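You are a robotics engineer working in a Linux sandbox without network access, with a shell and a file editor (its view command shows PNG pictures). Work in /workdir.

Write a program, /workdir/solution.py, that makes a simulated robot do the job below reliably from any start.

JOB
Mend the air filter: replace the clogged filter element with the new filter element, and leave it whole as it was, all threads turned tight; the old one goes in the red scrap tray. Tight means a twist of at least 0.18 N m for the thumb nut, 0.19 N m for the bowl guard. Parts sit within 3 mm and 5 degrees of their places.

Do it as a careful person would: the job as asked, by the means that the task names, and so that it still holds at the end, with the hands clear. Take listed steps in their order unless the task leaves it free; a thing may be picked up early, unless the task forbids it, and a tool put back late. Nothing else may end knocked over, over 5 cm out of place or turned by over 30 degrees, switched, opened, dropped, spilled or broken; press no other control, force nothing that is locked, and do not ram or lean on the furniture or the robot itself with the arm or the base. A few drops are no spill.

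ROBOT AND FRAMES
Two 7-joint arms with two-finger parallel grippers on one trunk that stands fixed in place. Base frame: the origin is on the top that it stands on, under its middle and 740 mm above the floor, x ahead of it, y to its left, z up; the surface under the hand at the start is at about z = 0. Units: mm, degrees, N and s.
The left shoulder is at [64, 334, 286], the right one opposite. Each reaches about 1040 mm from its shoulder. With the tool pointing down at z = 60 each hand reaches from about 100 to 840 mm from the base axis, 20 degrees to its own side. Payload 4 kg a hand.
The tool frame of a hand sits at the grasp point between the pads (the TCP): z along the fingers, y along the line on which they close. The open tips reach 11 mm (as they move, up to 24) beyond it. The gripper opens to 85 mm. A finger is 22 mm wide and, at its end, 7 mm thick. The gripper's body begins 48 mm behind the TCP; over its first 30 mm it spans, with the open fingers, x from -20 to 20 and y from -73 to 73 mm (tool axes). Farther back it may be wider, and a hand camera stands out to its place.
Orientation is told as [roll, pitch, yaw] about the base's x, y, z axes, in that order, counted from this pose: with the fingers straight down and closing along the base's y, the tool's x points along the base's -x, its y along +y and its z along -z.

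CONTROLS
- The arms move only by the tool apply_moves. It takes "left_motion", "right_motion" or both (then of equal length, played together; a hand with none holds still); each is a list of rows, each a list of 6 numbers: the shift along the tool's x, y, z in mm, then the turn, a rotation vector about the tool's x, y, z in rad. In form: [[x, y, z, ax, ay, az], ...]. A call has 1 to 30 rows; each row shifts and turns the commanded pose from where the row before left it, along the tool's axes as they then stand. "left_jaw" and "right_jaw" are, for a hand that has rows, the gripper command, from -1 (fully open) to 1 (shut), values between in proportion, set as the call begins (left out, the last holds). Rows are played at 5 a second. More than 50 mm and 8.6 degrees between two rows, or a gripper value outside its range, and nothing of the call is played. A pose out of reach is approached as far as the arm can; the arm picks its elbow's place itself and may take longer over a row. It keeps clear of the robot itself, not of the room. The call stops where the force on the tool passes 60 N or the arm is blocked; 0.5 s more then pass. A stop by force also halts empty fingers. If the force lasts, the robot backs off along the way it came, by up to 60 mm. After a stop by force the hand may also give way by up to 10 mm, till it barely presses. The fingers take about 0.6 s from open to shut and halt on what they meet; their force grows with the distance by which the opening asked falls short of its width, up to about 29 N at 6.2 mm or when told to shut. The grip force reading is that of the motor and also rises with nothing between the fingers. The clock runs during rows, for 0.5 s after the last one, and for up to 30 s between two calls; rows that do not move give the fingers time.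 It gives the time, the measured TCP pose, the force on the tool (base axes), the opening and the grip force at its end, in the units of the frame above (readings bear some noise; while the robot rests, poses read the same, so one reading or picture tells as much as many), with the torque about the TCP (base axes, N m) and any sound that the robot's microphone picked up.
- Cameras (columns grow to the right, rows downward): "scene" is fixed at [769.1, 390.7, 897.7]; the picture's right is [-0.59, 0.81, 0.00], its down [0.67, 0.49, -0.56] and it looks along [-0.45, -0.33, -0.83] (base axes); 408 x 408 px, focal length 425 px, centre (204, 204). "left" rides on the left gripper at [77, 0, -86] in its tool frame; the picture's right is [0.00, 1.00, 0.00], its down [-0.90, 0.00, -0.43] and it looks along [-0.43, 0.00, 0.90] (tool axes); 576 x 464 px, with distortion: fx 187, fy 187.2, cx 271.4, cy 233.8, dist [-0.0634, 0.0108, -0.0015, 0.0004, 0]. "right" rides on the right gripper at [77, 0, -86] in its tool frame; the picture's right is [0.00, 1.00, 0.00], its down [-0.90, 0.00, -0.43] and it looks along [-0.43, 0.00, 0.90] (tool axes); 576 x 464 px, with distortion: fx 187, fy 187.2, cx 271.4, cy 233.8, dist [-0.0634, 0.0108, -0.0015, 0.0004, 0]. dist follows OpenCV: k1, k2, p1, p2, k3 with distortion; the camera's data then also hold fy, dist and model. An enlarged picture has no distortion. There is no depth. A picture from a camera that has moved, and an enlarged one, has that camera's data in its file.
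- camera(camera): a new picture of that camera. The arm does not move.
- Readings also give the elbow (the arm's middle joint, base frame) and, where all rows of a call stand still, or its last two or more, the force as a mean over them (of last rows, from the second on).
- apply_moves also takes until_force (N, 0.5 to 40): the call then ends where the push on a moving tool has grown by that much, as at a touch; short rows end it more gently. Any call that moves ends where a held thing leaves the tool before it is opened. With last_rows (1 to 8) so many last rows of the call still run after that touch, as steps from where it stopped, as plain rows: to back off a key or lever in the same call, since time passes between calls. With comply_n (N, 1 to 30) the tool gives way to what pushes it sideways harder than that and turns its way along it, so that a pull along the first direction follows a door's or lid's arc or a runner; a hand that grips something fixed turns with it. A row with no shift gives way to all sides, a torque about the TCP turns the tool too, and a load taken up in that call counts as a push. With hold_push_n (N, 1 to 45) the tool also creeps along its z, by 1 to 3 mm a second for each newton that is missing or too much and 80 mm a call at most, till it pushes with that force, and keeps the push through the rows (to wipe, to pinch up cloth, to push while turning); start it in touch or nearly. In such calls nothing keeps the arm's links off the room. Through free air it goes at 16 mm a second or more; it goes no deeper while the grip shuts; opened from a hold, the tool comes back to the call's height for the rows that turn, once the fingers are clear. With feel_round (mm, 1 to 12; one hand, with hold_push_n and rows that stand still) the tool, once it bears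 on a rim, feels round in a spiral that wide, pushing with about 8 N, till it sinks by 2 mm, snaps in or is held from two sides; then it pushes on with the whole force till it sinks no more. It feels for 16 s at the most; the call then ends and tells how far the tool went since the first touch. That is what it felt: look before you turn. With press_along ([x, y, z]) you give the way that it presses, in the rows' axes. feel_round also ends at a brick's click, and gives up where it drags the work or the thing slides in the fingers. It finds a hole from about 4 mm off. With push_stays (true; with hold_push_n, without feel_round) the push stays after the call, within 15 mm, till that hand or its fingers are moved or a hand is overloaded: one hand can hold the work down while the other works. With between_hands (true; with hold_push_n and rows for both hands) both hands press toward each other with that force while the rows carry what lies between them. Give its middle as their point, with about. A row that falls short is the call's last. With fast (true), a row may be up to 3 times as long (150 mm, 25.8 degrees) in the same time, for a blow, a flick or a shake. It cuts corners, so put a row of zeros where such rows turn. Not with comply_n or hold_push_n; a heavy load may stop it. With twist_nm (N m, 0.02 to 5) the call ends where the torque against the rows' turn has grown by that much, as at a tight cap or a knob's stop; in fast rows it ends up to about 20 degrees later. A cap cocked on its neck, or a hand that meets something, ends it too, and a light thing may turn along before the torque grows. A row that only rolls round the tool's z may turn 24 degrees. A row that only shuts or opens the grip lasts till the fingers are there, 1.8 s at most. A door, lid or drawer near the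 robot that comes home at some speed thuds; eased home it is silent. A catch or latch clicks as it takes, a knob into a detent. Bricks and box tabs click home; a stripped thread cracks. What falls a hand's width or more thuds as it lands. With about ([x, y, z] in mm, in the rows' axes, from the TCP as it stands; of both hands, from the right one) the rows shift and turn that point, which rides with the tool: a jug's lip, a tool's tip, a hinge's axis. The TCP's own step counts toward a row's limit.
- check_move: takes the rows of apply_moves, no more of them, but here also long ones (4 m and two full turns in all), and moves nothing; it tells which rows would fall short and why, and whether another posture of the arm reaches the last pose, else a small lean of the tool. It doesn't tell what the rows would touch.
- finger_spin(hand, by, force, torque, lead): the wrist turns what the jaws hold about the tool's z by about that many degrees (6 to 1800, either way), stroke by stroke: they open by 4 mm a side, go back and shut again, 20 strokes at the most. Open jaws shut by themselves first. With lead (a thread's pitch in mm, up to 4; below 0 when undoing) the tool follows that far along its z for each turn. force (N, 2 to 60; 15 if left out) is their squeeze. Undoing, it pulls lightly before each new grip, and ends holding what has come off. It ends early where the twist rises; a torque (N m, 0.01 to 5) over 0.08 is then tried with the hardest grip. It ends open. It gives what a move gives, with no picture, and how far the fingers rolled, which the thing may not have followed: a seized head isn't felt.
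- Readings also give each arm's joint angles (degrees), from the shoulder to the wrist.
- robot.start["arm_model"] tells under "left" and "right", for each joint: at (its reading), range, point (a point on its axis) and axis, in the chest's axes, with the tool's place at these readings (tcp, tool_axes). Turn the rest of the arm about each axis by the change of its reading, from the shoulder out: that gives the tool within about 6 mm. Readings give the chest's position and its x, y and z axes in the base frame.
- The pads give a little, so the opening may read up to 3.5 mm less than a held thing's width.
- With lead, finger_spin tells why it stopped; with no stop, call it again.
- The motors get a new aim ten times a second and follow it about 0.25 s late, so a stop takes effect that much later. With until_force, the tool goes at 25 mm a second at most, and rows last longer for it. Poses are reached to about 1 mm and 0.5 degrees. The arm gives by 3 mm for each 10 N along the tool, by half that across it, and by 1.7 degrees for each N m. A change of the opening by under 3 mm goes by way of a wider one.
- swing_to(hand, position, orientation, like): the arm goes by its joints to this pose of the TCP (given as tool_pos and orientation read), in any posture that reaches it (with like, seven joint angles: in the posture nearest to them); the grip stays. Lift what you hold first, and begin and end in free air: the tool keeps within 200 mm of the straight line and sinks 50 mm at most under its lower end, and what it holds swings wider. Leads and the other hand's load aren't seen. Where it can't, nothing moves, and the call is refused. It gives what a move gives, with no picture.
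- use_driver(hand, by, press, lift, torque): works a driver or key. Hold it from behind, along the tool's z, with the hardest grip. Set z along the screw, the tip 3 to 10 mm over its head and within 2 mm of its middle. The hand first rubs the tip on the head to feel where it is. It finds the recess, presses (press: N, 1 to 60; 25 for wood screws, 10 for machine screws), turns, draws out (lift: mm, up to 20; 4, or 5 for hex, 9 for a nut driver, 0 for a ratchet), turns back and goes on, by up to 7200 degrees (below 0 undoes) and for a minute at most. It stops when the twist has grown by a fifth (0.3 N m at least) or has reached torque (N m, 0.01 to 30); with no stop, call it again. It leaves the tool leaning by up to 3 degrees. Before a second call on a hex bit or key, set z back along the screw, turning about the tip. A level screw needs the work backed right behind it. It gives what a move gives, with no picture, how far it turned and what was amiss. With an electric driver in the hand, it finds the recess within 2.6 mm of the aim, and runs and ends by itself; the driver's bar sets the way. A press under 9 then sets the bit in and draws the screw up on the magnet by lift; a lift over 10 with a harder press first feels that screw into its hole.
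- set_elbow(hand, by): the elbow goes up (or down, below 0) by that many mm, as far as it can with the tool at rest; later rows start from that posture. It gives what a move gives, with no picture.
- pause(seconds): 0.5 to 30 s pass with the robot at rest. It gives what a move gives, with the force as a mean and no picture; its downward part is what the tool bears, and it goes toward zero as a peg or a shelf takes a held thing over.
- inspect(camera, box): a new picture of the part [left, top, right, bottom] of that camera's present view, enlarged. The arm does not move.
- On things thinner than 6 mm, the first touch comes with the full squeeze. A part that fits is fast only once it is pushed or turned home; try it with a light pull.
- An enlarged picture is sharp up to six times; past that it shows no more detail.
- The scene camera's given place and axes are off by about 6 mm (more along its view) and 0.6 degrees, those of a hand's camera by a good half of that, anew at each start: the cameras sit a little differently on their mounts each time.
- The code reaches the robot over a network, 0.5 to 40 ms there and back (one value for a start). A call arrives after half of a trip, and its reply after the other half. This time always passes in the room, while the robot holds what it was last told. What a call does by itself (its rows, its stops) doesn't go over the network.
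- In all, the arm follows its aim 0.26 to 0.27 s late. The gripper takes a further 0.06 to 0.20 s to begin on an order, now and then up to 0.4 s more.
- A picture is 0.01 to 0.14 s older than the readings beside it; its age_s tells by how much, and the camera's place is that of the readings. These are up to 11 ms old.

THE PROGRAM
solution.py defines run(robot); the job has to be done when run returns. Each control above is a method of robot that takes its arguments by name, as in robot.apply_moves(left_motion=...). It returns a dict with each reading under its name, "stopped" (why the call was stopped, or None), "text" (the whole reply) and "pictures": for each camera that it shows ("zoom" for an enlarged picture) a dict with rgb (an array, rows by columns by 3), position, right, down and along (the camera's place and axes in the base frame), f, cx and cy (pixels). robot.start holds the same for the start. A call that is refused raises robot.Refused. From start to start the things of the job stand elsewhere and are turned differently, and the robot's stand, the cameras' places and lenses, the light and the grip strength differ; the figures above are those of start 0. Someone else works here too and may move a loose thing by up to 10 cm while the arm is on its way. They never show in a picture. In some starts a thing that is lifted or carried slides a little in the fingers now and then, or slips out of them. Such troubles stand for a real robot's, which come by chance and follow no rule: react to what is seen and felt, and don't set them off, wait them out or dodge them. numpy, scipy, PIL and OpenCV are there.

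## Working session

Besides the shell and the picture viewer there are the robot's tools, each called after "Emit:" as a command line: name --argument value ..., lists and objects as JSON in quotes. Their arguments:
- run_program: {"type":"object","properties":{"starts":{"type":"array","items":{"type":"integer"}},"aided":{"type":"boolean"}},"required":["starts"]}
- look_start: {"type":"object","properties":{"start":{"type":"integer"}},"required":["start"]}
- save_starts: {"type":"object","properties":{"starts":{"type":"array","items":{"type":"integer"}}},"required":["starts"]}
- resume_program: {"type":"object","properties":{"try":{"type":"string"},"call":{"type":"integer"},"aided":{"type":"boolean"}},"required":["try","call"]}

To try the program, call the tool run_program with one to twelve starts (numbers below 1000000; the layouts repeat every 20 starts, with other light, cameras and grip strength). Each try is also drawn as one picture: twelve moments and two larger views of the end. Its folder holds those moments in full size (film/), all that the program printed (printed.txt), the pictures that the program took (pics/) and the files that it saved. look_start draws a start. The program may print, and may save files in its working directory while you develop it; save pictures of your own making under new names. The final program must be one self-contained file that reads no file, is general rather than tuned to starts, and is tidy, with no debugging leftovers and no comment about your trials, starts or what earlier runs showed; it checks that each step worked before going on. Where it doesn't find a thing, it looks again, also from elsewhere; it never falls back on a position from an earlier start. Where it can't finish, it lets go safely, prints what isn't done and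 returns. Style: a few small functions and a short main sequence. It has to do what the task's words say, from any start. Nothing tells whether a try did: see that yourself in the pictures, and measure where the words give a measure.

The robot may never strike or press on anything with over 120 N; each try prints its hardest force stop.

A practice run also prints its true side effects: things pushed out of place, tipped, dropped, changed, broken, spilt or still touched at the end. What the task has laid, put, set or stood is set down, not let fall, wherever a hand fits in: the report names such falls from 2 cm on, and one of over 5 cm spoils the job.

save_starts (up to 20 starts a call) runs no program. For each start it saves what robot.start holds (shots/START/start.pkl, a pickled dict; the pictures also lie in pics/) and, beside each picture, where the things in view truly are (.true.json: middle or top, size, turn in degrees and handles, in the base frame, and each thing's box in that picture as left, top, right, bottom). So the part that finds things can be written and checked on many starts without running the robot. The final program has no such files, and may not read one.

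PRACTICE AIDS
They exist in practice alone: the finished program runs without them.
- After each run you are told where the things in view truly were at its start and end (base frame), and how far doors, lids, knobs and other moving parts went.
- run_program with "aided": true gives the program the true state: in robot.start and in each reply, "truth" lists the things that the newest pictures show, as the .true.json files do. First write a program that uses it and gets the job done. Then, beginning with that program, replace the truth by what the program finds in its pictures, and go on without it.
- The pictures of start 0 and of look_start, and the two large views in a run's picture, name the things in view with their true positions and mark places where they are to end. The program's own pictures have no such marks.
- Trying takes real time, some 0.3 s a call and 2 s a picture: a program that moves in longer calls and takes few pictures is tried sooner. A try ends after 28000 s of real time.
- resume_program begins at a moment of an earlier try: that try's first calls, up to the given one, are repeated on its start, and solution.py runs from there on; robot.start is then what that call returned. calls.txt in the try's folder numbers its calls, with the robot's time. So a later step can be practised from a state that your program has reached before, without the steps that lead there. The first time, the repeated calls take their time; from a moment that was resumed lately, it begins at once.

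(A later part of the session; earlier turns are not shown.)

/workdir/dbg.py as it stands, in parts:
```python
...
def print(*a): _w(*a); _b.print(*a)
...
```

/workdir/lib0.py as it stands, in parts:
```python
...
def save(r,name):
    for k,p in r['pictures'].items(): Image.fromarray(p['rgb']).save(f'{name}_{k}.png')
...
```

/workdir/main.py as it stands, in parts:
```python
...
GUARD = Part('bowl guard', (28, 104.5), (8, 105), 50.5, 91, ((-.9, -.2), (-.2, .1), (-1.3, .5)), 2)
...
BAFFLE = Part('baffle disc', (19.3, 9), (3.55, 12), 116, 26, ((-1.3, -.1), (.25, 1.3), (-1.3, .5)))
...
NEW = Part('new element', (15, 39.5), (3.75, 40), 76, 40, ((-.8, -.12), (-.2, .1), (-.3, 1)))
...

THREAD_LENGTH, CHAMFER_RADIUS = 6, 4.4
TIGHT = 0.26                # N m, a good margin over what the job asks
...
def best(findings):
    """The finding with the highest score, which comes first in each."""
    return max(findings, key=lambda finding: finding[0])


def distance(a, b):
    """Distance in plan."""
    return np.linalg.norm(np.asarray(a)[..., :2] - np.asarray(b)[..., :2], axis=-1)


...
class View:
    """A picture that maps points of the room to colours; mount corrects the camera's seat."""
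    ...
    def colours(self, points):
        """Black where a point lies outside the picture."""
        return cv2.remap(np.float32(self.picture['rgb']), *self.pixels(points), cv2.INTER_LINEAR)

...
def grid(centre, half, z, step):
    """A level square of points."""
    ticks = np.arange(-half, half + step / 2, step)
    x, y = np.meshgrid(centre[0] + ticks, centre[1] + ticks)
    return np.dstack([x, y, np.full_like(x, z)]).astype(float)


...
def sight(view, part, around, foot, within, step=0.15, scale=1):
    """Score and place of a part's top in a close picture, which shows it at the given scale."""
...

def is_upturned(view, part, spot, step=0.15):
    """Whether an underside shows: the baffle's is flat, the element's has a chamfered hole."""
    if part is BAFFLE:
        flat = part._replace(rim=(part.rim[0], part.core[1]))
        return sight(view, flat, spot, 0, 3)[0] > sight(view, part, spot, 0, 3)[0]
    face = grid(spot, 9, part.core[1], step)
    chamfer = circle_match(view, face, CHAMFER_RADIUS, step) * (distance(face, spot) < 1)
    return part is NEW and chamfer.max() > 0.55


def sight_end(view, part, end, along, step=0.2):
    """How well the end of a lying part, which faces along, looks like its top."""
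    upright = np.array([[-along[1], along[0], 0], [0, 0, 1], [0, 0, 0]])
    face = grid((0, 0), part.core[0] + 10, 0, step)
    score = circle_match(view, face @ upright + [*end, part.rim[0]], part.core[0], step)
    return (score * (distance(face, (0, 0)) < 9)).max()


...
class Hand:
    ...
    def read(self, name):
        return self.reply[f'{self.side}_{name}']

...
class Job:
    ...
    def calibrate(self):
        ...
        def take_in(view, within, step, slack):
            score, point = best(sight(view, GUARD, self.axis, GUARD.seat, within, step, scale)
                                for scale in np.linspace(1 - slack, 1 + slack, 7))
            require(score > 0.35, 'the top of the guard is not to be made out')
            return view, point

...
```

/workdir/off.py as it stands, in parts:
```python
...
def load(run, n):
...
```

View /workdir/v/baf.png

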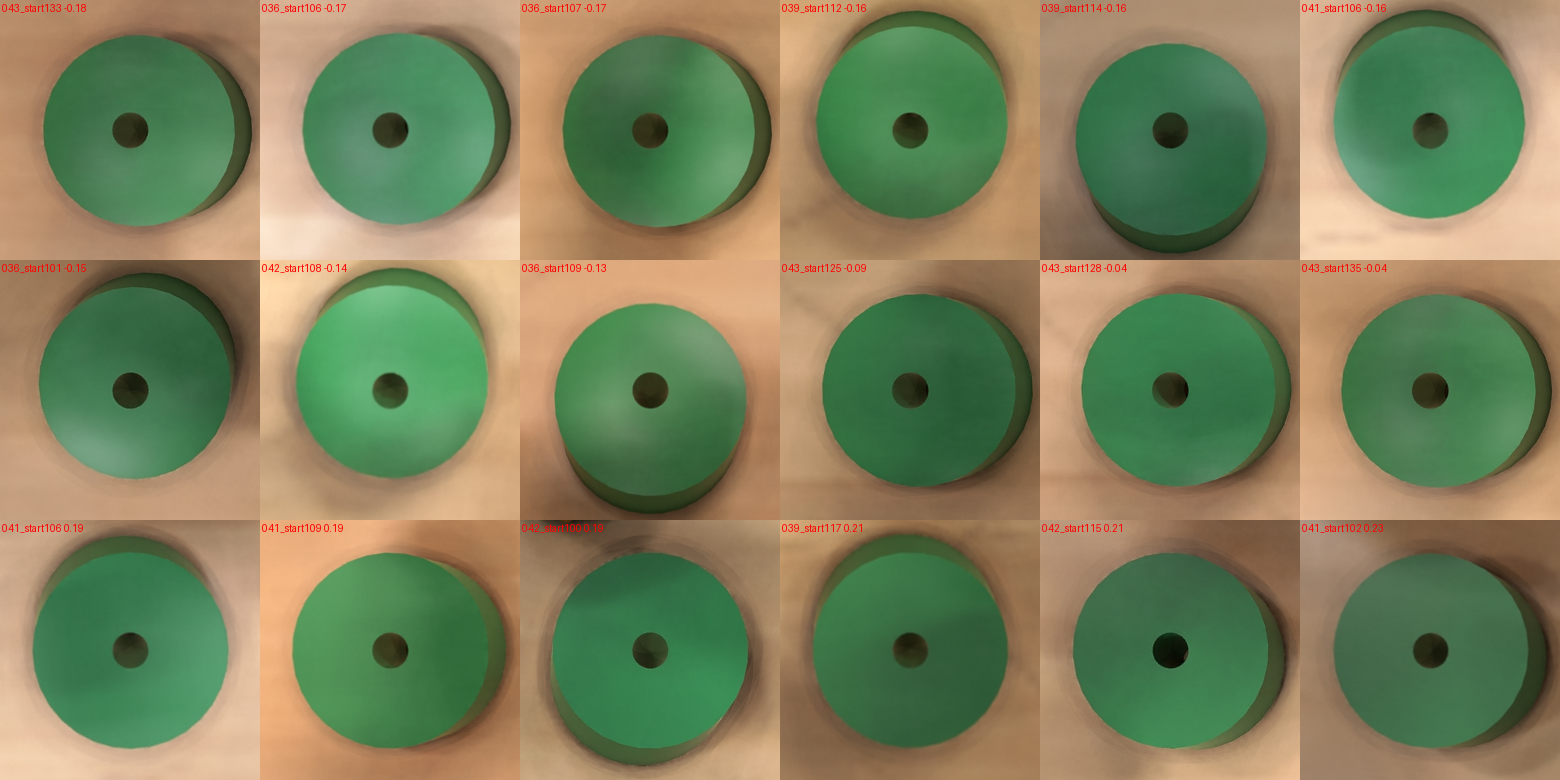

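```bash
cd /workdir && python - <<'E'
s=open('main.py').read()
a=s[s.index("def is_upturned("):s.index("def sight_end(")]
b='''def is_upturned(view, part, spot):
    """Whether an underside shows: the baffle's is flat, the element's has a chamfered hole."""
    if part is BAFFLE:
        flat, domed = (sight_scaled(view, shape, spot, 0, 2, 0.15, 0.03)[0]
                       for shape in (part._replace(rim=(part.rim[0], part.core[1])), part))
        return flat > domed
    face = grid(spot, 7, part.core[1], 0.1)
    light, reach = np.log(view.colours(face).mean(axis=2) + 12), distance(face, spot)
    chamfer, beyond = (light[abs(reach - CHAMFER_RADIUS - out) < 0.15].mean() for out in (0, 1))
    return part is NEW and beyond - chamfer > 0.027


'''
s=s.replace(a,'''def sight_scaled(view, part, around, foot, within, step, slack):
    """The same for a picture whose scale may be off by the given share."""
    return best(sight(view, part, around, foot, within, step, scale)
                for scale in np.linspace(1 - slack, 1 + slack, 7))


'''+b)
s=s.replace("THREAD_LENGTH, CHAMFER_RADIUS = 6, 4.4","THREAD_LENGTH, CHAMFER_RADIUS = 6, 4.25")
a='''            score, point = best(sight(view, GUARD, self.axis, GUARD.seat, within, step, scale)
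                                for scale in np.linspace(1 - slack, 1 + slack, 7))
'''
assert a in s
s=s.replace(a,'''            score, point = sight_scaled(view, GUARD, self.axis, GUARD.seat, within, step, slack)
''')
open('main.py','w').write(s)
E
awk 'length>100' main.py; python - <<'E' | sed 's/np.float64//g'
import pickle, time, numpy as np, main as M
R=[]; t=time.time()
for n,p,m,s in pickle.load(open('bafset.pkl','rb')):
    v=M.View(p,m); flat=M.BAFFLE._replace(rim=(19.3,12))
    a,b=(M.sight_scaled(v,x,s,0,2,.15,.03)[0] for x in (flat,M.BAFFLE))
    R.append((round(a-b,2),n[-3:],bool(M.is_upturned(v,M.BAFFLE,s))))
print(sorted(R)[-12:], (time.time()-t)/len(R)/2)
import endfeat as F
from collections import Counter
print(Counter((up,bool(M.is_upturned(v,M.NEW,s))) for n,k,up,v,s in F.D if k=='bench' and not (n=='051_start159' and not up)))
E
```

```text
[((-0.22), '120', False), ((-0.22), '123', False), ((-0.21), '105', False), ((-0.21), '105', False), ((-0.21), '110', False), ((-0.21), '128', False), ((0.2), '102', True), ((0.21), '117', True), ((0.22), '115', True), ((0.23), '106', True), ((0.23), '109', True), ((0.24), '100', True)] 1.6601351460472482
Counter({(False, False): 54, (True, True): 20})
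```

```bash
cd /workdir && cp main.py old/main_v10.py && python - <<'E'
from PIL import Image
import glob
W=Image.new('RGB',(1500,2*330))
for j,s in enumerate((159,124)):
    fs=sorted(glob.glob(f'runs/056_start{s}/film/*'))[-5:]
    print([f[-10:] for f in fs])
    for i,f in enumerate(fs):
        im=Image.open(f).convert('RGB'); w,h=im.size; im=im.crop(((w-h)//2,0,(w+h)//2,h)).resize((300,300)); W.paste(im,(i*300,j*330))
W.save('v/to.png')
E
tail -8 runs/056_start159/calls.txt; tail -8 runs/056_start124/calls.txt
```

```text
['7_101s.png', '8_115s.png', '9_130s.png', '0_139s.png', '1_158s.png']
['07_68s.png', '08_75s.png', '09_92s.png', '0_100s.png', '1_100s.png']
59 142.0 s apply_moves
60 143.8 s swing_to
61 145.6 s swing_to
62 152.0 s apply_moves
63 154.6 s apply_moves
64 155.3 s apply_moves
65 156.7 s apply_moves
66 158.1 s apply_moves
30 79.1 s apply_moves
31 79.2 s camera
32 79.2 s inspect
33 81.2 s apply_moves
34 92.0 s swing_to
35 92.1 s camera
36 93.9 s swing_to
37 100.3 s apply_moves
```

View /workdir/v/to.png

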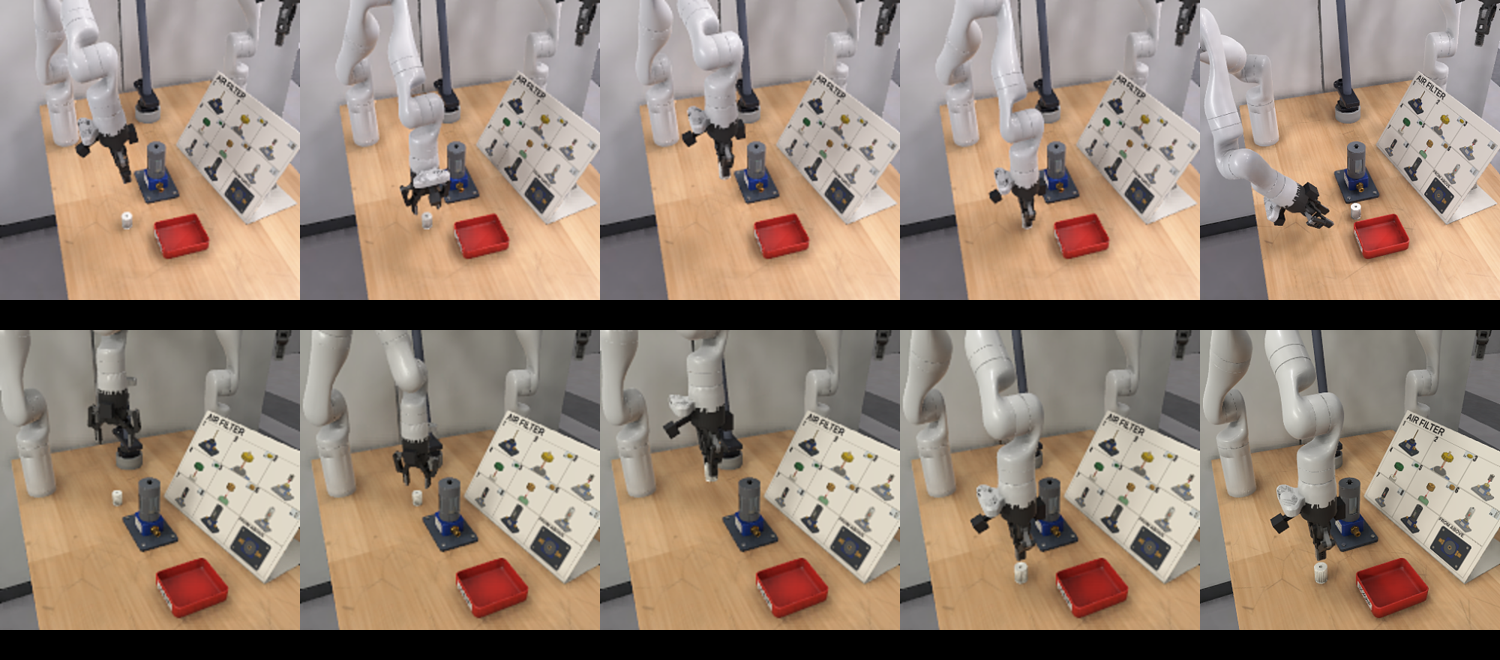

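```bash
cd /workdir && cp main.py solution.py && cmp main.py solution.py && python -c "import solution"
```

```text
(no output)
```

Emit:
run_program --starts '[159,160,161,162,163,164,165,166,167,168,169,170]'

```text
start 159: the program ran to its end; ended at 788 s after 376 calls; force stops 0; side effects: none; picture: runs/057_start159/film.png
truly, at the start (base frame, mm): swirl ring middle [390.0, -85.0, 71.0], turned 0.0 degrees; new filter element middle [178.0, -152.0, 20.0], turned 22.0 degrees; clear filter bowl middle [390.0, -85.0, 112.0], turned 0.0 degrees; bowl guard middle [390.0, -85.0, 103.0], turned 0.0 degrees; clogged filter element middle [390.0, -85.0, 96.0], turned 0.0 degrees; scrap top [625.0, -85.0, 4.0], turned 0.0 degrees; air filter leaflet middle [403.0, 174.0, 133.0], turned 10.0 degrees; red scrap tray middle [625.0, -85.0, 18.0], turned 0.0 degrees
truly, at the end (base frame, mm): swirl ring middle [391.0, -85.0, 71.0], turned 0.0 degrees; new filter element middle [390.0, -86.0, 96.0], turned -121.0 degrees; clear filter bowl middle [390.0, -85.0, 112.0], turned 60.0 degrees; bowl guard middle [390.0, -85.0, 103.0], turned -121.0 degrees; clogged filter element middle [625.0, -84.0, 24.0], turned 5.0 degrees; scrap top [625.0, -85.0, 4.0], turned 0.0 degrees; air filter leaflet middle [403.0, 174.0, 133.0], turned 10.0 degrees; red scrap tray middle [625.0, -85.0, 18.0], turned 0.0 degrees
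Trouble: the new element is no longer where it was.
The filter is mended.

start 160: the program ran to its end; ended at 780 s after 362 calls; force stops 0; side effects: none; picture: runs/057_start160/film.png
truly, at the start (base frame, mm): swirl ring middle [360.0, 85.0, 71.0], turned 180.0 degrees; new filter element middle [592.0, 129.0, 20.0], turned -157.0 degrees; clear filter bowl middle [360.0, 85.0, 112.0], turned 180.0 degrees; bowl guard middle [360.0, 85.0, 103.0], turned 180.0 degrees; clogged filter element middle [360.0, 85.0, 96.0], turned 180.0 degrees; scrap top [125.0, 85.0, 4.0], turned 180.0 degrees; air filter leaflet middle [451.0, -183.0, 133.0], turned 173.0 degrees; red scrap tray middle [125.0, 85.0, 18.0], turned 180.0 degrees
truly, at the end (base frame, mm): swirl ring middle [360.0, 85.0, 71.0], turned 180.0 degrees; new filter element middle [361.0, 85.0, 96.0], turned -158.0 degrees; baffle disc middle [360.0, 85.0, 122.0], turned -135.0 degrees; clear filter bowl middle [360.0, 85.0, 112.0], turned -144.0 degrees; thumb nut middle [360.0, 85.0, 135.0], turned 100.0 degrees; bowl guard middle [360.0, 85.0, 103.0], turned -167.0 degrees; clogged filter element middle [125.0, 86.0, 24.0], turned -112.0 degrees; scrap top [125.0, 85.0, 4.0], turned 180.0 degrees; air filter leaflet middle [451.0, -183.0, 133.0], turned 173.0 degrees; red scrap tray middle [125.0, 85.0, 18.0], turned 180.0 degrees
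Trouble: the bowl guard is no longer where it was.
The filter is mended.

start 161: the program ran to its end; ended at 732 s after 361 calls; force stops 0; side effects: none; picture: runs/057_start161/film.png
truly, at the start (base frame, mm): swirl ring middle [410.0, 85.0, 71.0], turned 180.0 degrees; new filter element middle [514.0, 148.0, 20.0], turned -135.0 degrees; clear filter bowl middle [410.0, 85.0, 112.0], turned 180.0 degrees; bowl guard middle [410.0, 85.0, 103.0], turned 180.0 degrees; clogged filter element middle [410.0, 85.0, 96.0], turned 180.0 degrees; scrap top [175.0, 85.0, 4.0], turned 180.0 degrees; air filter leaflet middle [459.0, -184.0, 133.0], turned 172.0 degrees; red scrap tray middle [175.0, 85.0, 18.0], turned 180.0 degrees
truly, at the end (base frame, mm): swirl ring middle [410.0, 85.0, 71.0], turned 180.0 degrees; new filter element middle [410.0, 85.0, 96.0], turned -137.0 degrees; baffle disc middle [409.0, 85.0, 122.0], turned -167.0 degrees; clear filter bowl middle [410.0, 84.0, 112.0], turned 76.0 degrees; bowl guard middle [410.0, 85.0, 103.0], turned -113.0 degrees; clogged filter element middle [175.0, 84.0, 24.0], turned 76.0 degrees; scrap top [175.0, 85.0, 4.0], turned 180.0 degrees; air filter leaflet middle [459.0, -184.0, 133.0], turned 172.0 degrees; red scrap tray middle [175.0, 85.0, 18.0], turned 180.0 degrees
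The filter is mended.

start 162: the program ran to its end; ended at 765 s after 356 calls; force stops 0; side effects: none; picture: runs/057_start162/film.png
truly, at the start (base frame, mm): new filter element middle [753.0, 27.0, 20.0], turned -36.0 degrees; clear filter bowl middle [460.0, 85.0, 112.0], turned 180.0 degrees; bowl guard middle [460.0, 85.0, 103.0], turned 180.0 degrees; scrap top [225.0, 85.0, 4.0], turned 180.0 degrees; air filter leaflet middle [471.0, -215.0, 133.0], turned 164.0 degrees; red scrap tray middle [225.0, 85.0, 18.0], turned 180.0 degrees
truly, at the end (base frame, mm): swirl ring middle [460.0, 85.0, 71.0], turned 180.0 degrees; new filter element middle [461.0, 84.0, 96.0], turned -104.0 degrees; baffle disc middle [460.0, 84.0, 122.0], turned 132.0 degrees; clear filter bowl middle [460.0, 84.0, 112.0], turned 148.0 degrees; thumb nut middle [460.0, 85.0, 135.0], turned -106.0 degrees; bowl guard middle [460.0, 85.0, 103.0], turned -68.0 degrees; clogged filter element middle [226.0, 84.0, 24.0], turned 120.0 degrees; scrap top [225.0, 85.0, 4.0], turned 180.0 degrees; air filter leaflet middle [471.0, -215.0, 133.0], turned 164.0 degrees; red scrap tray middle [225.0, 85.0, 18.0], turned 180.0 degrees
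Trouble: the baffle disc is no longer where it was.
The filter is mended.

start 163: the program ran to its end; ended at 735 s after 340 calls; force stops 0; side effects: none; picture: runs/057_start163/film.png
truly, at the start (base frame, mm): swirl ring middle [390.0, -85.0, 71.0], turned 0.0 degrees; new filter element middle [238.0, -51.0, 20.0], turned 165.0 degrees; clear filter bowl middle [390.0, -85.0, 112.0], turned 0.0 degrees; bowl guard middle [390.0, -85.0, 103.0], turned 0.0 degrees; clogged filter element middle [390.0, -85.0, 96.0], turned 0.0 degrees; scrap top [625.0, -85.0, 4.0], turned 0.0 degrees; air filter leaflet middle [405.0, 122.0, 133.0], turned 0.0 degrees; red scrap tray middle [625.0, -85.0, 18.0], turned 0.0 degrees
truly, at the end (base frame, mm): new filter element middle [390.0, -85.0, 96.0], turned 168.0 degrees; clear filter bowl middle [390.0, -85.0, 112.0], turned 46.0 degrees; thumb nut middle [390.0, -85.0, 135.0], turned -84.0 degrees; bowl guard middle [390.0, -85.0, 103.0], turned -116.0 degrees; clogged filter element middle [626.0, -84.0, 24.0], turned 40.0 degrees; scrap top [625.0, -85.0, 4.0], turned 0.0 degrees; air filter leaflet middle [405.0, 122.0, 133.0], turned 0.0 degrees; red scrap tray middle [625.0, -85.0, 18.0], turned 0.0 degrees
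The filter is mended.

start 164: the program ran to its end; ended at 729 s after 363 calls; force stops 0; side effects: none; picture: runs/057_start164/film.png
truly, at the start (base frame, mm): swirl ring middle [390.0, -85.0, 71.0], turned 0.0 degrees; new filter element middle [231.0, -124.0, 20.0], turned -126.0 degrees; clear filter bowl middle [390.0, -85.0, 112.0], turned 0.0 degrees; bowl guard middle [390.0, -85.0, 103.0], turned 0.0 degrees; clogged filter element middle [390.0, -85.0, 96.0], turned 0.0 degrees; scrap top [625.0, -85.0, 4.0], turned 0.0 degrees; air filter leaflet middle [452.0, 146.0, 133.0], turned 8.0 degrees
truly, at the end (base frame, mm): swirl ring middle [390.0, -85.0, 71.0], turned 0.0 degrees; new filter element middle [389.0, -85.0, 96.0], turned -127.0 degrees; clear filter bowl middle [390.0, -85.0, 112.0], turned 57.0 degrees; bowl guard middle [390.0, -85.0, 103.0], turned -130.0 degrees; clogged filter element middle [624.0, -85.0, 24.0], turned 96.0 degrees; scrap top [625.0, -85.0, 4.0], turned 0.0 degrees; air filter leaflet middle [452.0, 146.0, 133.0], turned 8.0 degrees; red scrap tray middle [625.0, -85.0, 18.0], turned 0.0 degrees
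The filter is mended.

start 165: the program ran to its end; ended at 749 s after 357 calls; force stops 0; side effects: none; picture: runs/057_start165/film.png
truly, at the start (base frame, mm): new filter element middle [272.0, -11.0, 20.0], turned -74.0 degrees; clear filter bowl middle [390.0, -85.0, 112.0], turned 0.0 degrees; bowl guard middle [390.0, -85.0, 103.0], turned 0.0 degrees; clogged filter element middle [390.0, -85.0, 96.0], turned 0.0 degrees; scrap top [625.0, -85.0, 4.0], turned 0.0 degrees; air filter leaflet middle [506.0, 203.0, 133.0], turned 10.0 degrees
truly, at the end (base frame, mm): new filter element middle [390.0, -85.0, 96.0], turned -74.0 degrees; clear filter bowl middle [390.0, -85.0, 112.0], turned -75.0 degrees; bowl guard middle [390.0, -85.0, 103.0], turned -142.0 degrees; clogged filter element middle [625.0, -84.0, 24.0], turned 96.0 degrees; scrap top [625.0, -85.0, 4.0], turned 0.0 degrees; air filter leaflet middle [506.0, 203.0, 133.0], turned 10.0 degrees; red scrap tray middle [625.0, -85.0, 18.0], turned 0.0 degrees
The filter is mended.

start 166: the program ran to its end; ended at 740 s after 354 calls; force stops 0; side effects: none; picture: runs/057_start166/film.png
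truly, at the start (base frame, mm): new filter element middle [630.0, 171.0, 20.0], turned -171.0 degrees; clear filter bowl middle [410.0, 85.0, 112.0], turned 180.0 degrees; bowl guard middle [410.0, 85.0, 103.0], turned 180.0 degrees; scrap top [175.0, 85.0, 4.0], turned 180.0 degrees; air filter leaflet middle [436.0, -215.0, 133.0], turned 164.0 degrees
truly, at the end (base frame, mm): swirl ring middle [410.0, 85.0, 71.0], turned 180.0 degrees; new filter element middle [410.0, 85.0, 96.0], turned -163.0 degrees; baffle disc middle [410.0, 85.0, 122.0], turned -92.0 degrees; clear filter bowl middle [410.0, 85.0, 112.0], turned -164.0 degrees; thumb nut middle [410.0, 85.0, 135.0], turned -171.0 degrees; bowl guard middle [410.0, 85.0, 103.0], turned -161.0 degrees; clogged filter element middle [175.0, 85.0, 24.0], turned 25.0 degrees; scrap top [175.0, 85.0, 4.0], turned 180.0 degrees; air filter leaflet middle [436.0, -215.0, 133.0], turned 164.0 degrees; red scrap tray middle [175.0, 85.0, 18.0], turned 180.0 degrees
Trouble: the baffle disc is no longer where it was.
The filter is mended.

start 167: the program ran to its end; ended at 746 s after 357 calls; force stops 0; side effects: none; picture: runs/057_start167/film.png
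truly, at the start (base frame, mm): swirl ring middle [410.0, 85.0, 71.0], turned 180.0 degrees; new filter element middle [502.0, -1.0, 20.0], turned -58.0 degrees; clear filter bowl middle [410.0, 85.0, 112.0], turned 180.0 degrees; bowl guard middle [410.0, 85.0, 103.0], turned 180.0 degrees; clogged filter element middle [410.0, 85.0, 96.0], turned 180.0 degrees; scrap top [175.0, 85.0, 4.0], turned 180.0 degrees; air filter leaflet middle [427.0, -215.0, 133.0], turned 171.0 degrees
truly, at the end (base frame, mm): swirl ring middle [410.0, 84.0, 71.0], turned -180.0 degrees; new filter element middle [411.0, 85.0, 96.0], turned -58.0 degrees; baffle disc middle [411.0, 85.0, 122.0], turned -144.0 degrees; clear filter bowl middle [410.0, 84.0, 112.0], turned 153.0 degrees; thumb nut middle [410.0, 85.0, 135.0], turned -150.0 degrees; bowl guard middle [410.0, 85.0, 103.0], turned -111.0 degrees; clogged filter element middle [176.0, 84.0, 24.0], turned 69.0 degrees; scrap top [175.0, 85.0, 4.0], turned 180.0 degrees; air filter leaflet middle [427.0, -215.0, 133.0], turned 171.0 degrees; red scrap tray middle [175.0, 85.0, 18.0], turned 180.0 degrees
Trouble: the baffle disc is no longer where it was.
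The filter is mended.

start 168: the program ran to its end; ended at 737 s after 356 calls; force stops 0; side effects: none; picture: runs/057_start168/film.png
truly, at the start (base frame, mm): new filter element middle [127.0, 41.0, 20.0], turned -35.0 degrees; clear filter bowl middle [390.0, -85.0, 112.0], turned 0.0 degrees; bowl guard middle [390.0, -85.0, 103.0], turned 0.0 degrees; scrap top [625.0, -85.0, 4.0], turned 0.0 degrees; air filter leaflet middle [485.0, 156.0, 133.0], turned 10.0 degrees
truly, at the end (base frame, mm): new filter element middle [391.0, -85.0, 96.0], turned -35.0 degrees; clear filter bowl middle [390.0, -85.0, 112.0], turned 65.0 degrees; bowl guard middle [390.0, -85.0, 103.0], turned -122.0 degrees; clogged filter element middle [625.0, -86.0, 24.0], turned 19.0 degrees; scrap top [625.0, -85.0, 4.0], turned 0.0 degrees; air filter leaflet middle [485.0, 156.0, 133.0], turned 10.0 degrees; red scrap tray middle [625.0, -85.0, 18.0], turned 0.0 degrees
The filter is mended.

start 169: the program ran to its end; ended at 759 s after 357 calls; force stops 0; side effects: none; picture: runs/057_start169/film.png
truly, at the start (base frame, mm): new filter element middle [346.0, -211.0, 20.0], turned 102.0 degrees; clear filter bowl middle [390.0, -85.0, 112.0], turned 0.0 degrees; bowl guard middle [390.0, -85.0, 103.0], turned 0.0 degrees; scrap top [625.0, -85.0, 4.0], turned 0.0 degrees; air filter leaflet middle [475.0, 122.0, 133.0], turned 1.0 degrees
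truly, at the end (base frame, mm): new filter element middle [390.0, -86.0, 96.0], turned 173.0 degrees; clear filter bowl middle [390.0, -85.0, 112.0], turned -121.0 degrees; bowl guard middle [390.0, -85.0, 103.0], turned -127.0 degrees; clogged filter element middle [626.0, -85.0, 24.0], turned 41.0 degrees; scrap top [625.0, -85.0, 4.0], turned 0.0 degrees; air filter leaflet middle [475.0, 122.0, 133.0], turned 1.0 degrees; red scrap tray middle [625.0, -85.0, 18.0], turned 0.0 degrees
The filter is mended.

start 170: the program ran to its end; ended at 824 s after 403 calls; force stops 0; side effects: none; picture: runs/057_start170/film.png
truly, at the start (base frame, mm): new filter element middle [247.0, -148.0, 20.0], turned -114.0 degrees; clear filter bowl middle [390.0, -85.0, 112.0], turned 0.0 degrees; bowl guard middle [390.0, -85.0, 103.0], turned 0.0 degrees; clogged filter element middle [390.0, -85.0, 96.0], turned 0.0 degrees; scrap top [625.0, -85.0, 4.0], turned 0.0 degrees; air filter leaflet middle [473.0, 140.0, 133.0], turned 8.0 degrees
truly, at the end (base frame, mm): swirl ring middle [390.0, -86.0, 71.0], turned 0.0 degrees; new filter element middle [390.0, -85.0, 96.0], turned 107.0 degrees; clear filter bowl middle [390.0, -85.0, 112.0], turned 64.0 degrees; thumb nut middle [390.0, -85.0, 135.0], turned -92.0 degrees; bowl guard middle [390.0, -85.0, 103.0], turned -118.0 degrees; clogged filter element middle [624.0, -83.0, 24.0], turned 18.0 degrees; scrap top [625.0, -85.0, 4.0], turned 0.0 degrees; air filter leaflet middle [473.0, 140.0, 133.0], turned 8.0 degrees; red scrap tray middle [625.0, -85.0, 18.0], turned 0.0 degrees
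Trouble: the new element is no longer where it was.
The filter is mended.
```

Emit:
run_program --starts '[171,172,173,174,175,176,177,178,179,180,181,182]'

```text
start 171: the program ran to its end; ended at 823 s after 383 calls; force stops 0; side effects: none; picture: runs/058_start171/film.png
truly, at the start (base frame, mm): new filter element middle [248.0, -207.0, 20.0], turned -176.0 degrees; clear filter bowl middle [390.0, -85.0, 112.0], turned 0.0 degrees; bowl guard middle [390.0, -85.0, 103.0], turned 0.0 degrees; clogged filter element middle [390.0, -85.0, 96.0], turned 0.0 degrees; scrap top [625.0, -85.0, 4.0], turned 0.0 degrees; air filter leaflet middle [462.0, 174.0, 133.0], turned 12.0 degrees
truly, at the end (base frame, mm): new filter element middle [390.0, -85.0, 96.0], turned 58.0 degrees; clear filter bowl middle [390.0, -85.0, 112.0], turned -149.0 degrees; bowl guard middle [390.0, -85.0, 103.0], turned -145.0 degrees; clogged filter element middle [625.0, -84.0, 24.0], turned 96.0 degrees; scrap top [625.0, -85.0, 4.0], turned 0.0 degrees; air filter leaflet middle [462.0, 174.0, 133.0], turned 12.0 degrees; red scrap tray middle [625.0, -85.0, 18.0], turned 0.0 degrees
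Trouble: the new element is no longer where it was.
The filter is mended.

start 172: the program ran to its end; ended at 757 s after 351 calls; force stops 0; side effects: none; picture: runs/058_start172/film.png
truly, at the start (base frame, mm): swirl ring middle [390.0, -85.0, 71.0], turned 0.0 degrees; new filter element middle [353.0, -7.0, 20.0], turned -55.0 degrees; clear filter bowl middle [390.0, -85.0, 112.0], turned 0.0 degrees; bowl guard middle [390.0, -85.0, 103.0], turned 0.0 degrees; clogged filter element middle [390.0, -85.0, 96.0], turned 0.0 degrees; scrap top [625.0, -85.0, 4.0], turned 0.0 degrees; air filter leaflet middle [505.0, 206.0, 133.0], turned 1.0 degrees; red scrap tray middle [625.0, -85.0, 18.0], turned 0.0 degrees
truly, at the end (base frame, mm): swirl ring middle [390.0, -85.0, 71.0], turned 0.0 degrees; new filter element middle [390.0, -86.0, 96.0], turned -55.0 degrees; clear filter bowl middle [390.0, -85.0, 112.0], turned 99.0 degrees; thumb nut middle [390.0, -85.0, 135.0], turned 78.0 degrees; bowl guard middle [390.0, -85.0, 103.0], turned -162.0 degrees; clogged filter element middle [626.0, -84.0, 24.0], turned 89.0 degrees; scrap top [625.0, -85.0, 4.0], turned 0.0 degrees; red scrap tray middle [625.0, -85.0, 18.0], turned 0.0 degrees; air filter leaflet middle [505.0, 206.0, 133.0], turned 1.0 degrees
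The filter is mended.

start 173: the program ran to its end; ended at 852 s after 422 calls; force stops 0; side effects: none; picture: runs/058_start173/film.png
truly, at the start (base frame, mm): swirl ring middle [460.0, 85.0, 71.0], turned 180.0 degrees; new filter element middle [742.0, 31.0, 20.0], turned -35.0 degrees; clear filter bowl middle [460.0, 85.0, 112.0], turned 180.0 degrees; bowl guard middle [460.0, 85.0, 103.0], turned 180.0 degrees; scrap top [225.0, 85.0, 4.0], turned 180.0 degrees; air filter leaflet middle [383.0, -103.0, 133.0], turned 178.0 degrees; red scrap tray middle [225.0, 85.0, 18.0], turned 180.0 degrees
truly, at the end (base frame, mm): swirl ring middle [460.0, 85.0, 71.0], turned 180.0 degrees; new filter element middle [460.0, 84.0, 96.0], turned -103.0 degrees; baffle disc middle [460.0, 85.0, 122.0], turned 134.0 degrees; clear filter bowl middle [460.0, 85.0, 112.0], turned -163.0 degrees; thumb nut middle [460.0, 85.0, 135.0], turned -120.0 degrees; bowl guard middle [460.0, 85.0, 103.0], turned -68.0 degrees; clogged filter element middle [225.0, 84.0, 24.0], turned 111.0 degrees; scrap top [225.0, 85.0, 4.0], turned 180.0 degrees; air filter leaflet middle [383.0, -103.0, 133.0], turned 178.0 degrees; red scrap tray middle [225.0, 85.0, 18.0], turned 180.0 degrees
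Trouble: the bowl guard slipped out of the fingers.
Trouble: the bowl guard slid in the fingers.
The filter is mended.

start 174: the program ran to its end; ended at 801 s after 377 calls; force stops 0; side effects: none; picture: runs/058_start174/film.png
truly, at the start (base frame, mm): new filter element middle [192.0, -73.0, 20.0], turned -35.0 degrees; clear filter bowl middle [390.0, -85.0, 112.0], turned 0.0 degrees; bowl guard middle [390.0, -85.0, 103.0], turned 0.0 degrees; clogged filter element middle [390.0, -85.0, 96.0], turned 0.0 degrees; scrap top [625.0, -85.0, 4.0], turned 0.0 degrees; air filter leaflet middle [431.0, 148.0, 133.0], turned -17.0 degrees; red scrap tray middle [625.0, -85.0, 18.0], turned 0.0 degrees
truly, at the end (base frame, mm): new filter element middle [390.0, -85.0, 96.0], turned -35.0 degrees; baffle disc middle [390.0, -85.0, 122.0], turned 17.0 degrees; clear filter bowl middle [390.0, -85.0, 112.0], turned -32.0 degrees; thumb nut middle [390.0, -85.0, 135.0], turned -70.0 degrees; bowl guard middle [390.0, -85.0, 103.0], turned -145.0 degrees; clogged filter element middle [624.0, -84.0, 24.0], turned 89.0 degrees; scrap top [625.0, -85.0, 4.0], turned 0.0 degrees; air filter leaflet middle [431.0, 148.0, 133.0], turned -17.0 degrees; red scrap tray middle [625.0, -85.0, 18.0], turned 0.0 degrees
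Trouble: the baffle disc is no longer where it was.
The filter is mended.

start 175: the program ran to its end; ended at 747 s after 359 calls; force stops 0; side effects: none; picture: runs/058_start175/film.png
truly, at the start (base frame, mm): swirl ring middle [410.0, 85.0, 71.0], turned 180.0 degrees; new filter element middle [368.0, 230.0, 20.0], turned 76.0 degrees; clear filter bowl middle [410.0, 85.0, 112.0], turned 180.0 degrees; bowl guard middle [410.0, 85.0, 103.0], turned 180.0 degrees; clogged filter element middle [410.0, 85.0, 96.0], turned 180.0 degrees; scrap top [175.0, 85.0, 4.0], turned 180.0 degrees; air filter leaflet middle [339.0, -220.0, 133.0], turned 178.0 degrees; red scrap tray middle [175.0, 85.0, 18.0], turned 180.0 degrees
truly, at the end (base frame, mm): swirl ring middle [410.0, 85.0, 71.0], turned 180.0 degrees; new filter element middle [411.0, 85.0, 96.0], turned 152.0 degrees; baffle disc middle [410.0, 85.0, 122.0], turned 73.0 degrees; clear filter bowl middle [410.0, 85.0, 112.0], turned -177.0 degrees; thumb nut middle [410.0, 85.0, 135.0], turned -120.0 degrees; bowl guard middle [410.0, 85.0, 103.0], turned -145.0 degrees; clogged filter element middle [175.0, 84.0, 24.0], turned 176.0 degrees; scrap top [175.0, 85.0, 4.0], turned 180.0 degrees; air filter leaflet middle [339.0, -220.0, 133.0], turned 178.0 degrees; red scrap tray middle [175.0, 85.0, 18.0], turned 180.0 degrees
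The filter is mended.

start 176: the program ran to its end; ended at 746 s after 360 calls; force stops 0; side effects: none; picture: runs/058_start176/film.png
truly, at the start (base frame, mm): swirl ring middle [390.0, -85.0, 71.0], turned 0.0 degrees; new filter element middle [348.0, -224.0, 20.0], turned -32.0 degrees; clear filter bowl middle [390.0, -85.0, 112.0], turned 0.0 degrees; bowl guard middle [390.0, -85.0, 103.0], turned 0.0 degrees; clogged filter element middle [390.0, -85.0, 96.0], turned 0.0 degrees; scrap top [625.0, -85.0, 4.0], turned 0.0 degrees; air filter leaflet middle [337.0, 106.0, 133.0], turned 3.0 degrees; red scrap tray middle [625.0, -85.0, 18.0], turned 0.0 degrees
truly, at the end (base frame, mm): swirl ring middle [390.0, -85.0, 71.0], turned 0.0 degrees; new filter element middle [390.0, -84.0, 96.0], turned -33.0 degrees; clear filter bowl middle [390.0, -86.0, 112.0], turned -127.0 degrees; bowl guard middle [390.0, -85.0, 103.0], turned -92.0 degrees; clogged filter element middle [626.0, -84.0, 24.0], turned 41.0 degrees; scrap top [625.0, -85.0, 4.0], turned 0.0 degrees; air filter leaflet middle [337.0, 106.0, 133.0], turned 3.0 degrees; red scrap tray middle [625.0, -85.0, 18.0], turned 0.0 degrees
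The filter is mended.

start 177: the program ran to its end; ended at 1016 s after 462 calls; force stops 0; side effects: none; picture: runs/058_start177/film.png
truly, at the start (base frame, mm): new filter element middle [312.0, 10.0, 20.0], turned 176.0 degrees; clear filter bowl middle [390.0, -85.0, 112.0], turned 0.0 degrees; bowl guard middle [390.0, -85.0, 103.0], turned 0.0 degrees; clogged filter element middle [390.0, -85.0, 96.0], turned 0.0 degrees; scrap top [625.0, -85.0, 4.0], turned 0.0 degrees; air filter leaflet middle [527.0, 242.0, 133.0], turned 7.0 degrees
truly, at the end (base frame, mm): swirl ring middle [390.0, -85.0, 71.0], turned 0.0 degrees; new filter element middle [390.0, -85.0, 96.0], turned 175.0 degrees; baffle disc middle [389.0, -85.0, 122.0], turned -146.0 degrees; clear filter bowl middle [391.0, -85.0, 112.0], turned -2.0 degrees; thumb nut middle [390.0, -85.0, 135.0], turned 73.0 degrees; bowl guard middle [402.0, -221.0, 28.0], turned 174.0 degrees; clogged filter element middle [625.0, -85.0, 24.0], turned 13.0 degrees; scrap top [625.0, -85.0, 4.0], turned 0.0 degrees; red scrap tray middle [625.0, -85.0, 18.0], turned 0.0 degrees; air filter leaflet middle [527.0, 242.0, 133.0], turned 7.0 degrees
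Trouble: the bowl slipped out of the fingers.
Trouble: the bowl guard slipped out of the fingers.
Trouble: the bowl guard is no longer where it was.
Trouble: the bowl guard is no longer where it was.
Trouble: the bowl guard is no longer where it was.
Trouble: the bowl guard is no longer where it was.
Trouble: the bowl guard is no longer where it was.
Trouble: the bowl guard is no longer where it was.
Trouble: the bowl guard is no longer where it was.
Stopped, as the bowl guard is no longer where it was. Not done: fit the bowl guard.

start 178: the program ran to its end; ended at 788 s after 389 calls; force stops 0; side effects: none; picture: runs/058_start178/film.png
truly, at the start (base frame, mm): swirl ring middle [390.0, -85.0, 71.0], turned 0.0 degrees; new filter element middle [173.0, -121.0, 20.0], turned 160.0 degrees; clear filter bowl middle [390.0, -85.0, 112.0], turned 0.0 degrees; bowl guard middle [390.0, -85.0, 103.0], turned 0.0 degrees; clogged filter element middle [390.0, -85.0, 96.0], turned 0.0 degrees; scrap top [625.0, -85.0, 4.0], turned 0.0 degrees; air filter leaflet middle [444.0, 156.0, 133.0], turned -8.0 degrees; red scrap tray middle [625.0, -85.0, 18.0], turned 0.0 degrees
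truly, at the end (base frame, mm): swirl ring middle [390.0, -85.0, 71.0], turned 0.0 degrees; new filter element middle [390.0, -85.0, 96.0], turned 22.0 degrees; clear filter bowl middle [390.0, -85.0, 112.0], turned 93.0 degrees; bowl guard middle [390.0, -85.0, 103.0], turned -148.0 degrees; clogged filter element middle [626.0, -83.0, 24.0], turned 89.0 degrees; scrap top [625.0, -85.0, 4.0], turned 0.0 degrees; air filter leaflet middle [444.0, 156.0, 133.0], turned -8.0 degrees; red scrap tray middle [625.0, -85.0, 18.0], turned 0.0 degrees
The filter is mended.

start 179: the program ran to its end; ended at 822 s after 406 calls; force stops 0; side effects: none; picture: runs/058_start179/film.png
truly, at the start (base frame, mm): new filter element middle [178.0, -152.0, 20.0], turned 22.0 degrees; clear filter bowl middle [390.0, -85.0, 112.0], turned 0.0 degrees; bowl guard middle [390.0, -85.0, 103.0], turned 0.0 degrees; clogged filter element middle [390.0, -85.0, 96.0], turned 0.0 degrees; scrap top [625.0, -85.0, 4.0], turned 0.0 degrees; air filter leaflet middle [403.0, 174.0, 133.0], turned 10.0 degrees
truly, at the end (base frame, mm): new filter element middle [389.0, -85.0, 96.0], turned -126.0 degrees; clear filter bowl middle [390.0, -84.0, 112.0], turned 9.0 degrees; thumb nut middle [390.0, -85.0, 135.0], turned -101.0 degrees; bowl guard middle [390.0, -85.0, 103.0], turned -92.0 degrees; clogged filter element middle [625.0, -83.0, 24.0], turned 40.0 degrees; scrap top [625.0, -85.0, 4.0], turned 0.0 degrees; air filter leaflet middle [403.0, 174.0, 133.0], turned 10.0 degrees; red scrap tray middle [625.0, -85.0, 18.0], turned 0.0 degrees
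Trouble: the bowl slid in the fingers.
The filter is mended.

start 180: the program ran to its end; ended at 722 s after 345 calls; force stops 0; side effects: none; picture: runs/058_start180/film.png
truly, at the start (base frame, mm): swirl ring middle [360.0, 85.0, 71.0], turned 180.0 degrees; new filter element middle [592.0, 129.0, 20.0], turned -157.0 degrees; clear filter bowl middle [360.0, 85.0, 112.0], turned 180.0 degrees; bowl guard middle [360.0, 85.0, 103.0], turned 180.0 degrees; clogged filter element middle [360.0, 85.0, 96.0], turned 180.0 degrees; scrap top [125.0, 85.0, 4.0], turned 180.0 degrees; air filter leaflet middle [451.0, -183.0, 133.0], turned 173.0 degrees
truly, at the end (base frame, mm): swirl ring middle [360.0, 85.0, 71.0], turned 180.0 degrees; new filter element middle [360.0, 84.0, 96.0], turned -157.0 degrees; baffle disc middle [360.0, 85.0, 122.0], turned 139.0 degrees; clear filter bowl middle [360.0, 85.0, 112.0], turned 158.0 degrees; thumb nut middle [360.0, 85.0, 135.0], turned 141.0 degrees; bowl guard middle [360.0, 85.0, 103.0], turned -108.0 degrees; clogged filter element middle [125.0, 86.0, 24.0], turned -143.0 degrees; scrap top [125.0, 85.0, 4.0], turned 180.0 degrees; air filter leaflet middle [451.0, -183.0, 133.0], turned 173.0 degrees; red scrap tray middle [125.0, 85.0, 18.0], turned 180.0 degrees
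The filter is mended.

start 181: the program ran to its end; ended at 778 s after 390 calls; force stops 0; side effects: none; picture: runs/058_start181/film.png
truly, at the start (base frame, mm): swirl ring middle [410.0, 85.0, 71.0], turned 180.0 degrees; new filter element middle [514.0, 148.0, 20.0], turned -135.0 degrees; clear filter bowl middle [410.0, 85.0, 112.0], turned 180.0 degrees; bowl guard middle [410.0, 85.0, 103.0], turned 180.0 degrees; clogged filter element middle [410.0, 85.0, 96.0], turned 180.0 degrees; scrap top [175.0, 85.0, 4.0], turned 180.0 degrees; air filter leaflet middle [459.0, -184.0, 133.0], turned 172.0 degrees; red scrap tray middle [175.0, 85.0, 18.0], turned 180.0 degrees
truly, at the end (base frame, mm): swirl ring middle [410.0, 85.0, 71.0], turned -180.0 degrees; new filter element middle [410.0, 84.0, 96.0], turned -135.0 degrees; baffle disc middle [410.0, 84.0, 122.0], turned 172.0 degrees; clear filter bowl middle [410.0, 85.0, 112.0], turned 105.0 degrees; thumb nut middle [410.0, 85.0, 135.0], turned -81.0 degrees; bowl guard middle [410.0, 85.0, 103.0], turned -113.0 degrees; clogged filter element middle [175.0, 84.0, 24.0], turned 34.0 degrees; scrap top [175.0, 85.0, 4.0], turned 180.0 degrees; air filter leaflet middle [459.0, -184.0, 133.0], turned 172.0 degrees; red scrap tray middle [175.0, 85.0, 18.0], turned 180.0 degrees
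The filter is mended.

start 182: the program ran to its end; ended at 814 s after 374 calls; force stops 0; side effects: none; picture: runs/058_start182/film.png
truly, at the start (base frame, mm): swirl ring middle [460.0, 85.0, 71.0], turned 180.0 degrees; new filter element middle [753.0, 27.0, 20.0], turned -36.0 degrees; clear filter bowl middle [460.0, 85.0, 112.0], turned 180.0 degrees; bowl guard middle [460.0, 85.0, 103.0], turned 180.0 degrees; clogged filter element middle [460.0, 85.0, 96.0], turned 180.0 degrees; scrap top [225.0, 85.0, 4.0], turned 180.0 degrees; air filter leaflet middle [471.0, -215.0, 133.0], turned 164.0 degrees
truly, at the end (base frame, mm): swirl ring middle [460.0, 85.0, 71.0], turned 180.0 degrees; new filter element middle [460.0, 85.0, 96.0], turned -68.0 degrees; clear filter bowl middle [460.0, 84.0, 112.0], turned 147.0 degrees; thumb nut middle [460.0, 85.0, 135.0], turned -107.0 degrees; bowl guard middle [460.0, 85.0, 103.0], turned -28.0 degrees; clogged filter element middle [225.0, 84.0, 24.0], turned 111.0 degrees; scrap top [225.0, 85.0, 4.0], turned 180.0 degrees; air filter leaflet middle [471.0, -215.0, 133.0], turned 164.0 degrees; red scrap tray middle [225.0, 85.0, 18.0], turned 180.0 degrees
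Trouble: the bowl guard slid in the fingers.
The filter is mended.
```

```bash
cd /workdir && cmp main.py solution.py; python - <<'E'
from PIL import Image, ImageDraw
import glob
z=sorted(glob.glob('runs/058_start177/pics/*_zoom.png')); print([x[-12:-9] for x in z])
sel=z[-17:-13]+z[-2:]
W=Image.new('RGB',(3*480,2*390))
for i,f in enumerate(sel):
    t=Image.open(f).convert('RGB'); t.thumbnail((480,390)); ImageDraw.Draw(t).text((4,4),f[-12:-9],fill='red')
    W.paste(t,((i%3)*480,(i//3)*390))
W.save('v/z177.png')
E
```

```text
['009', '013', '018', '023', '025', '088', '092', '117', '120', '235', '239', '247', '250', '258', '261', '266', '270', '283', '286', '292', '295', '374', '378', '381', '384', '394', '397', '401', '419', '422', '438', '441', '452', '455', '464', '468', '478', '481', '495', '498', '509', '512']
```

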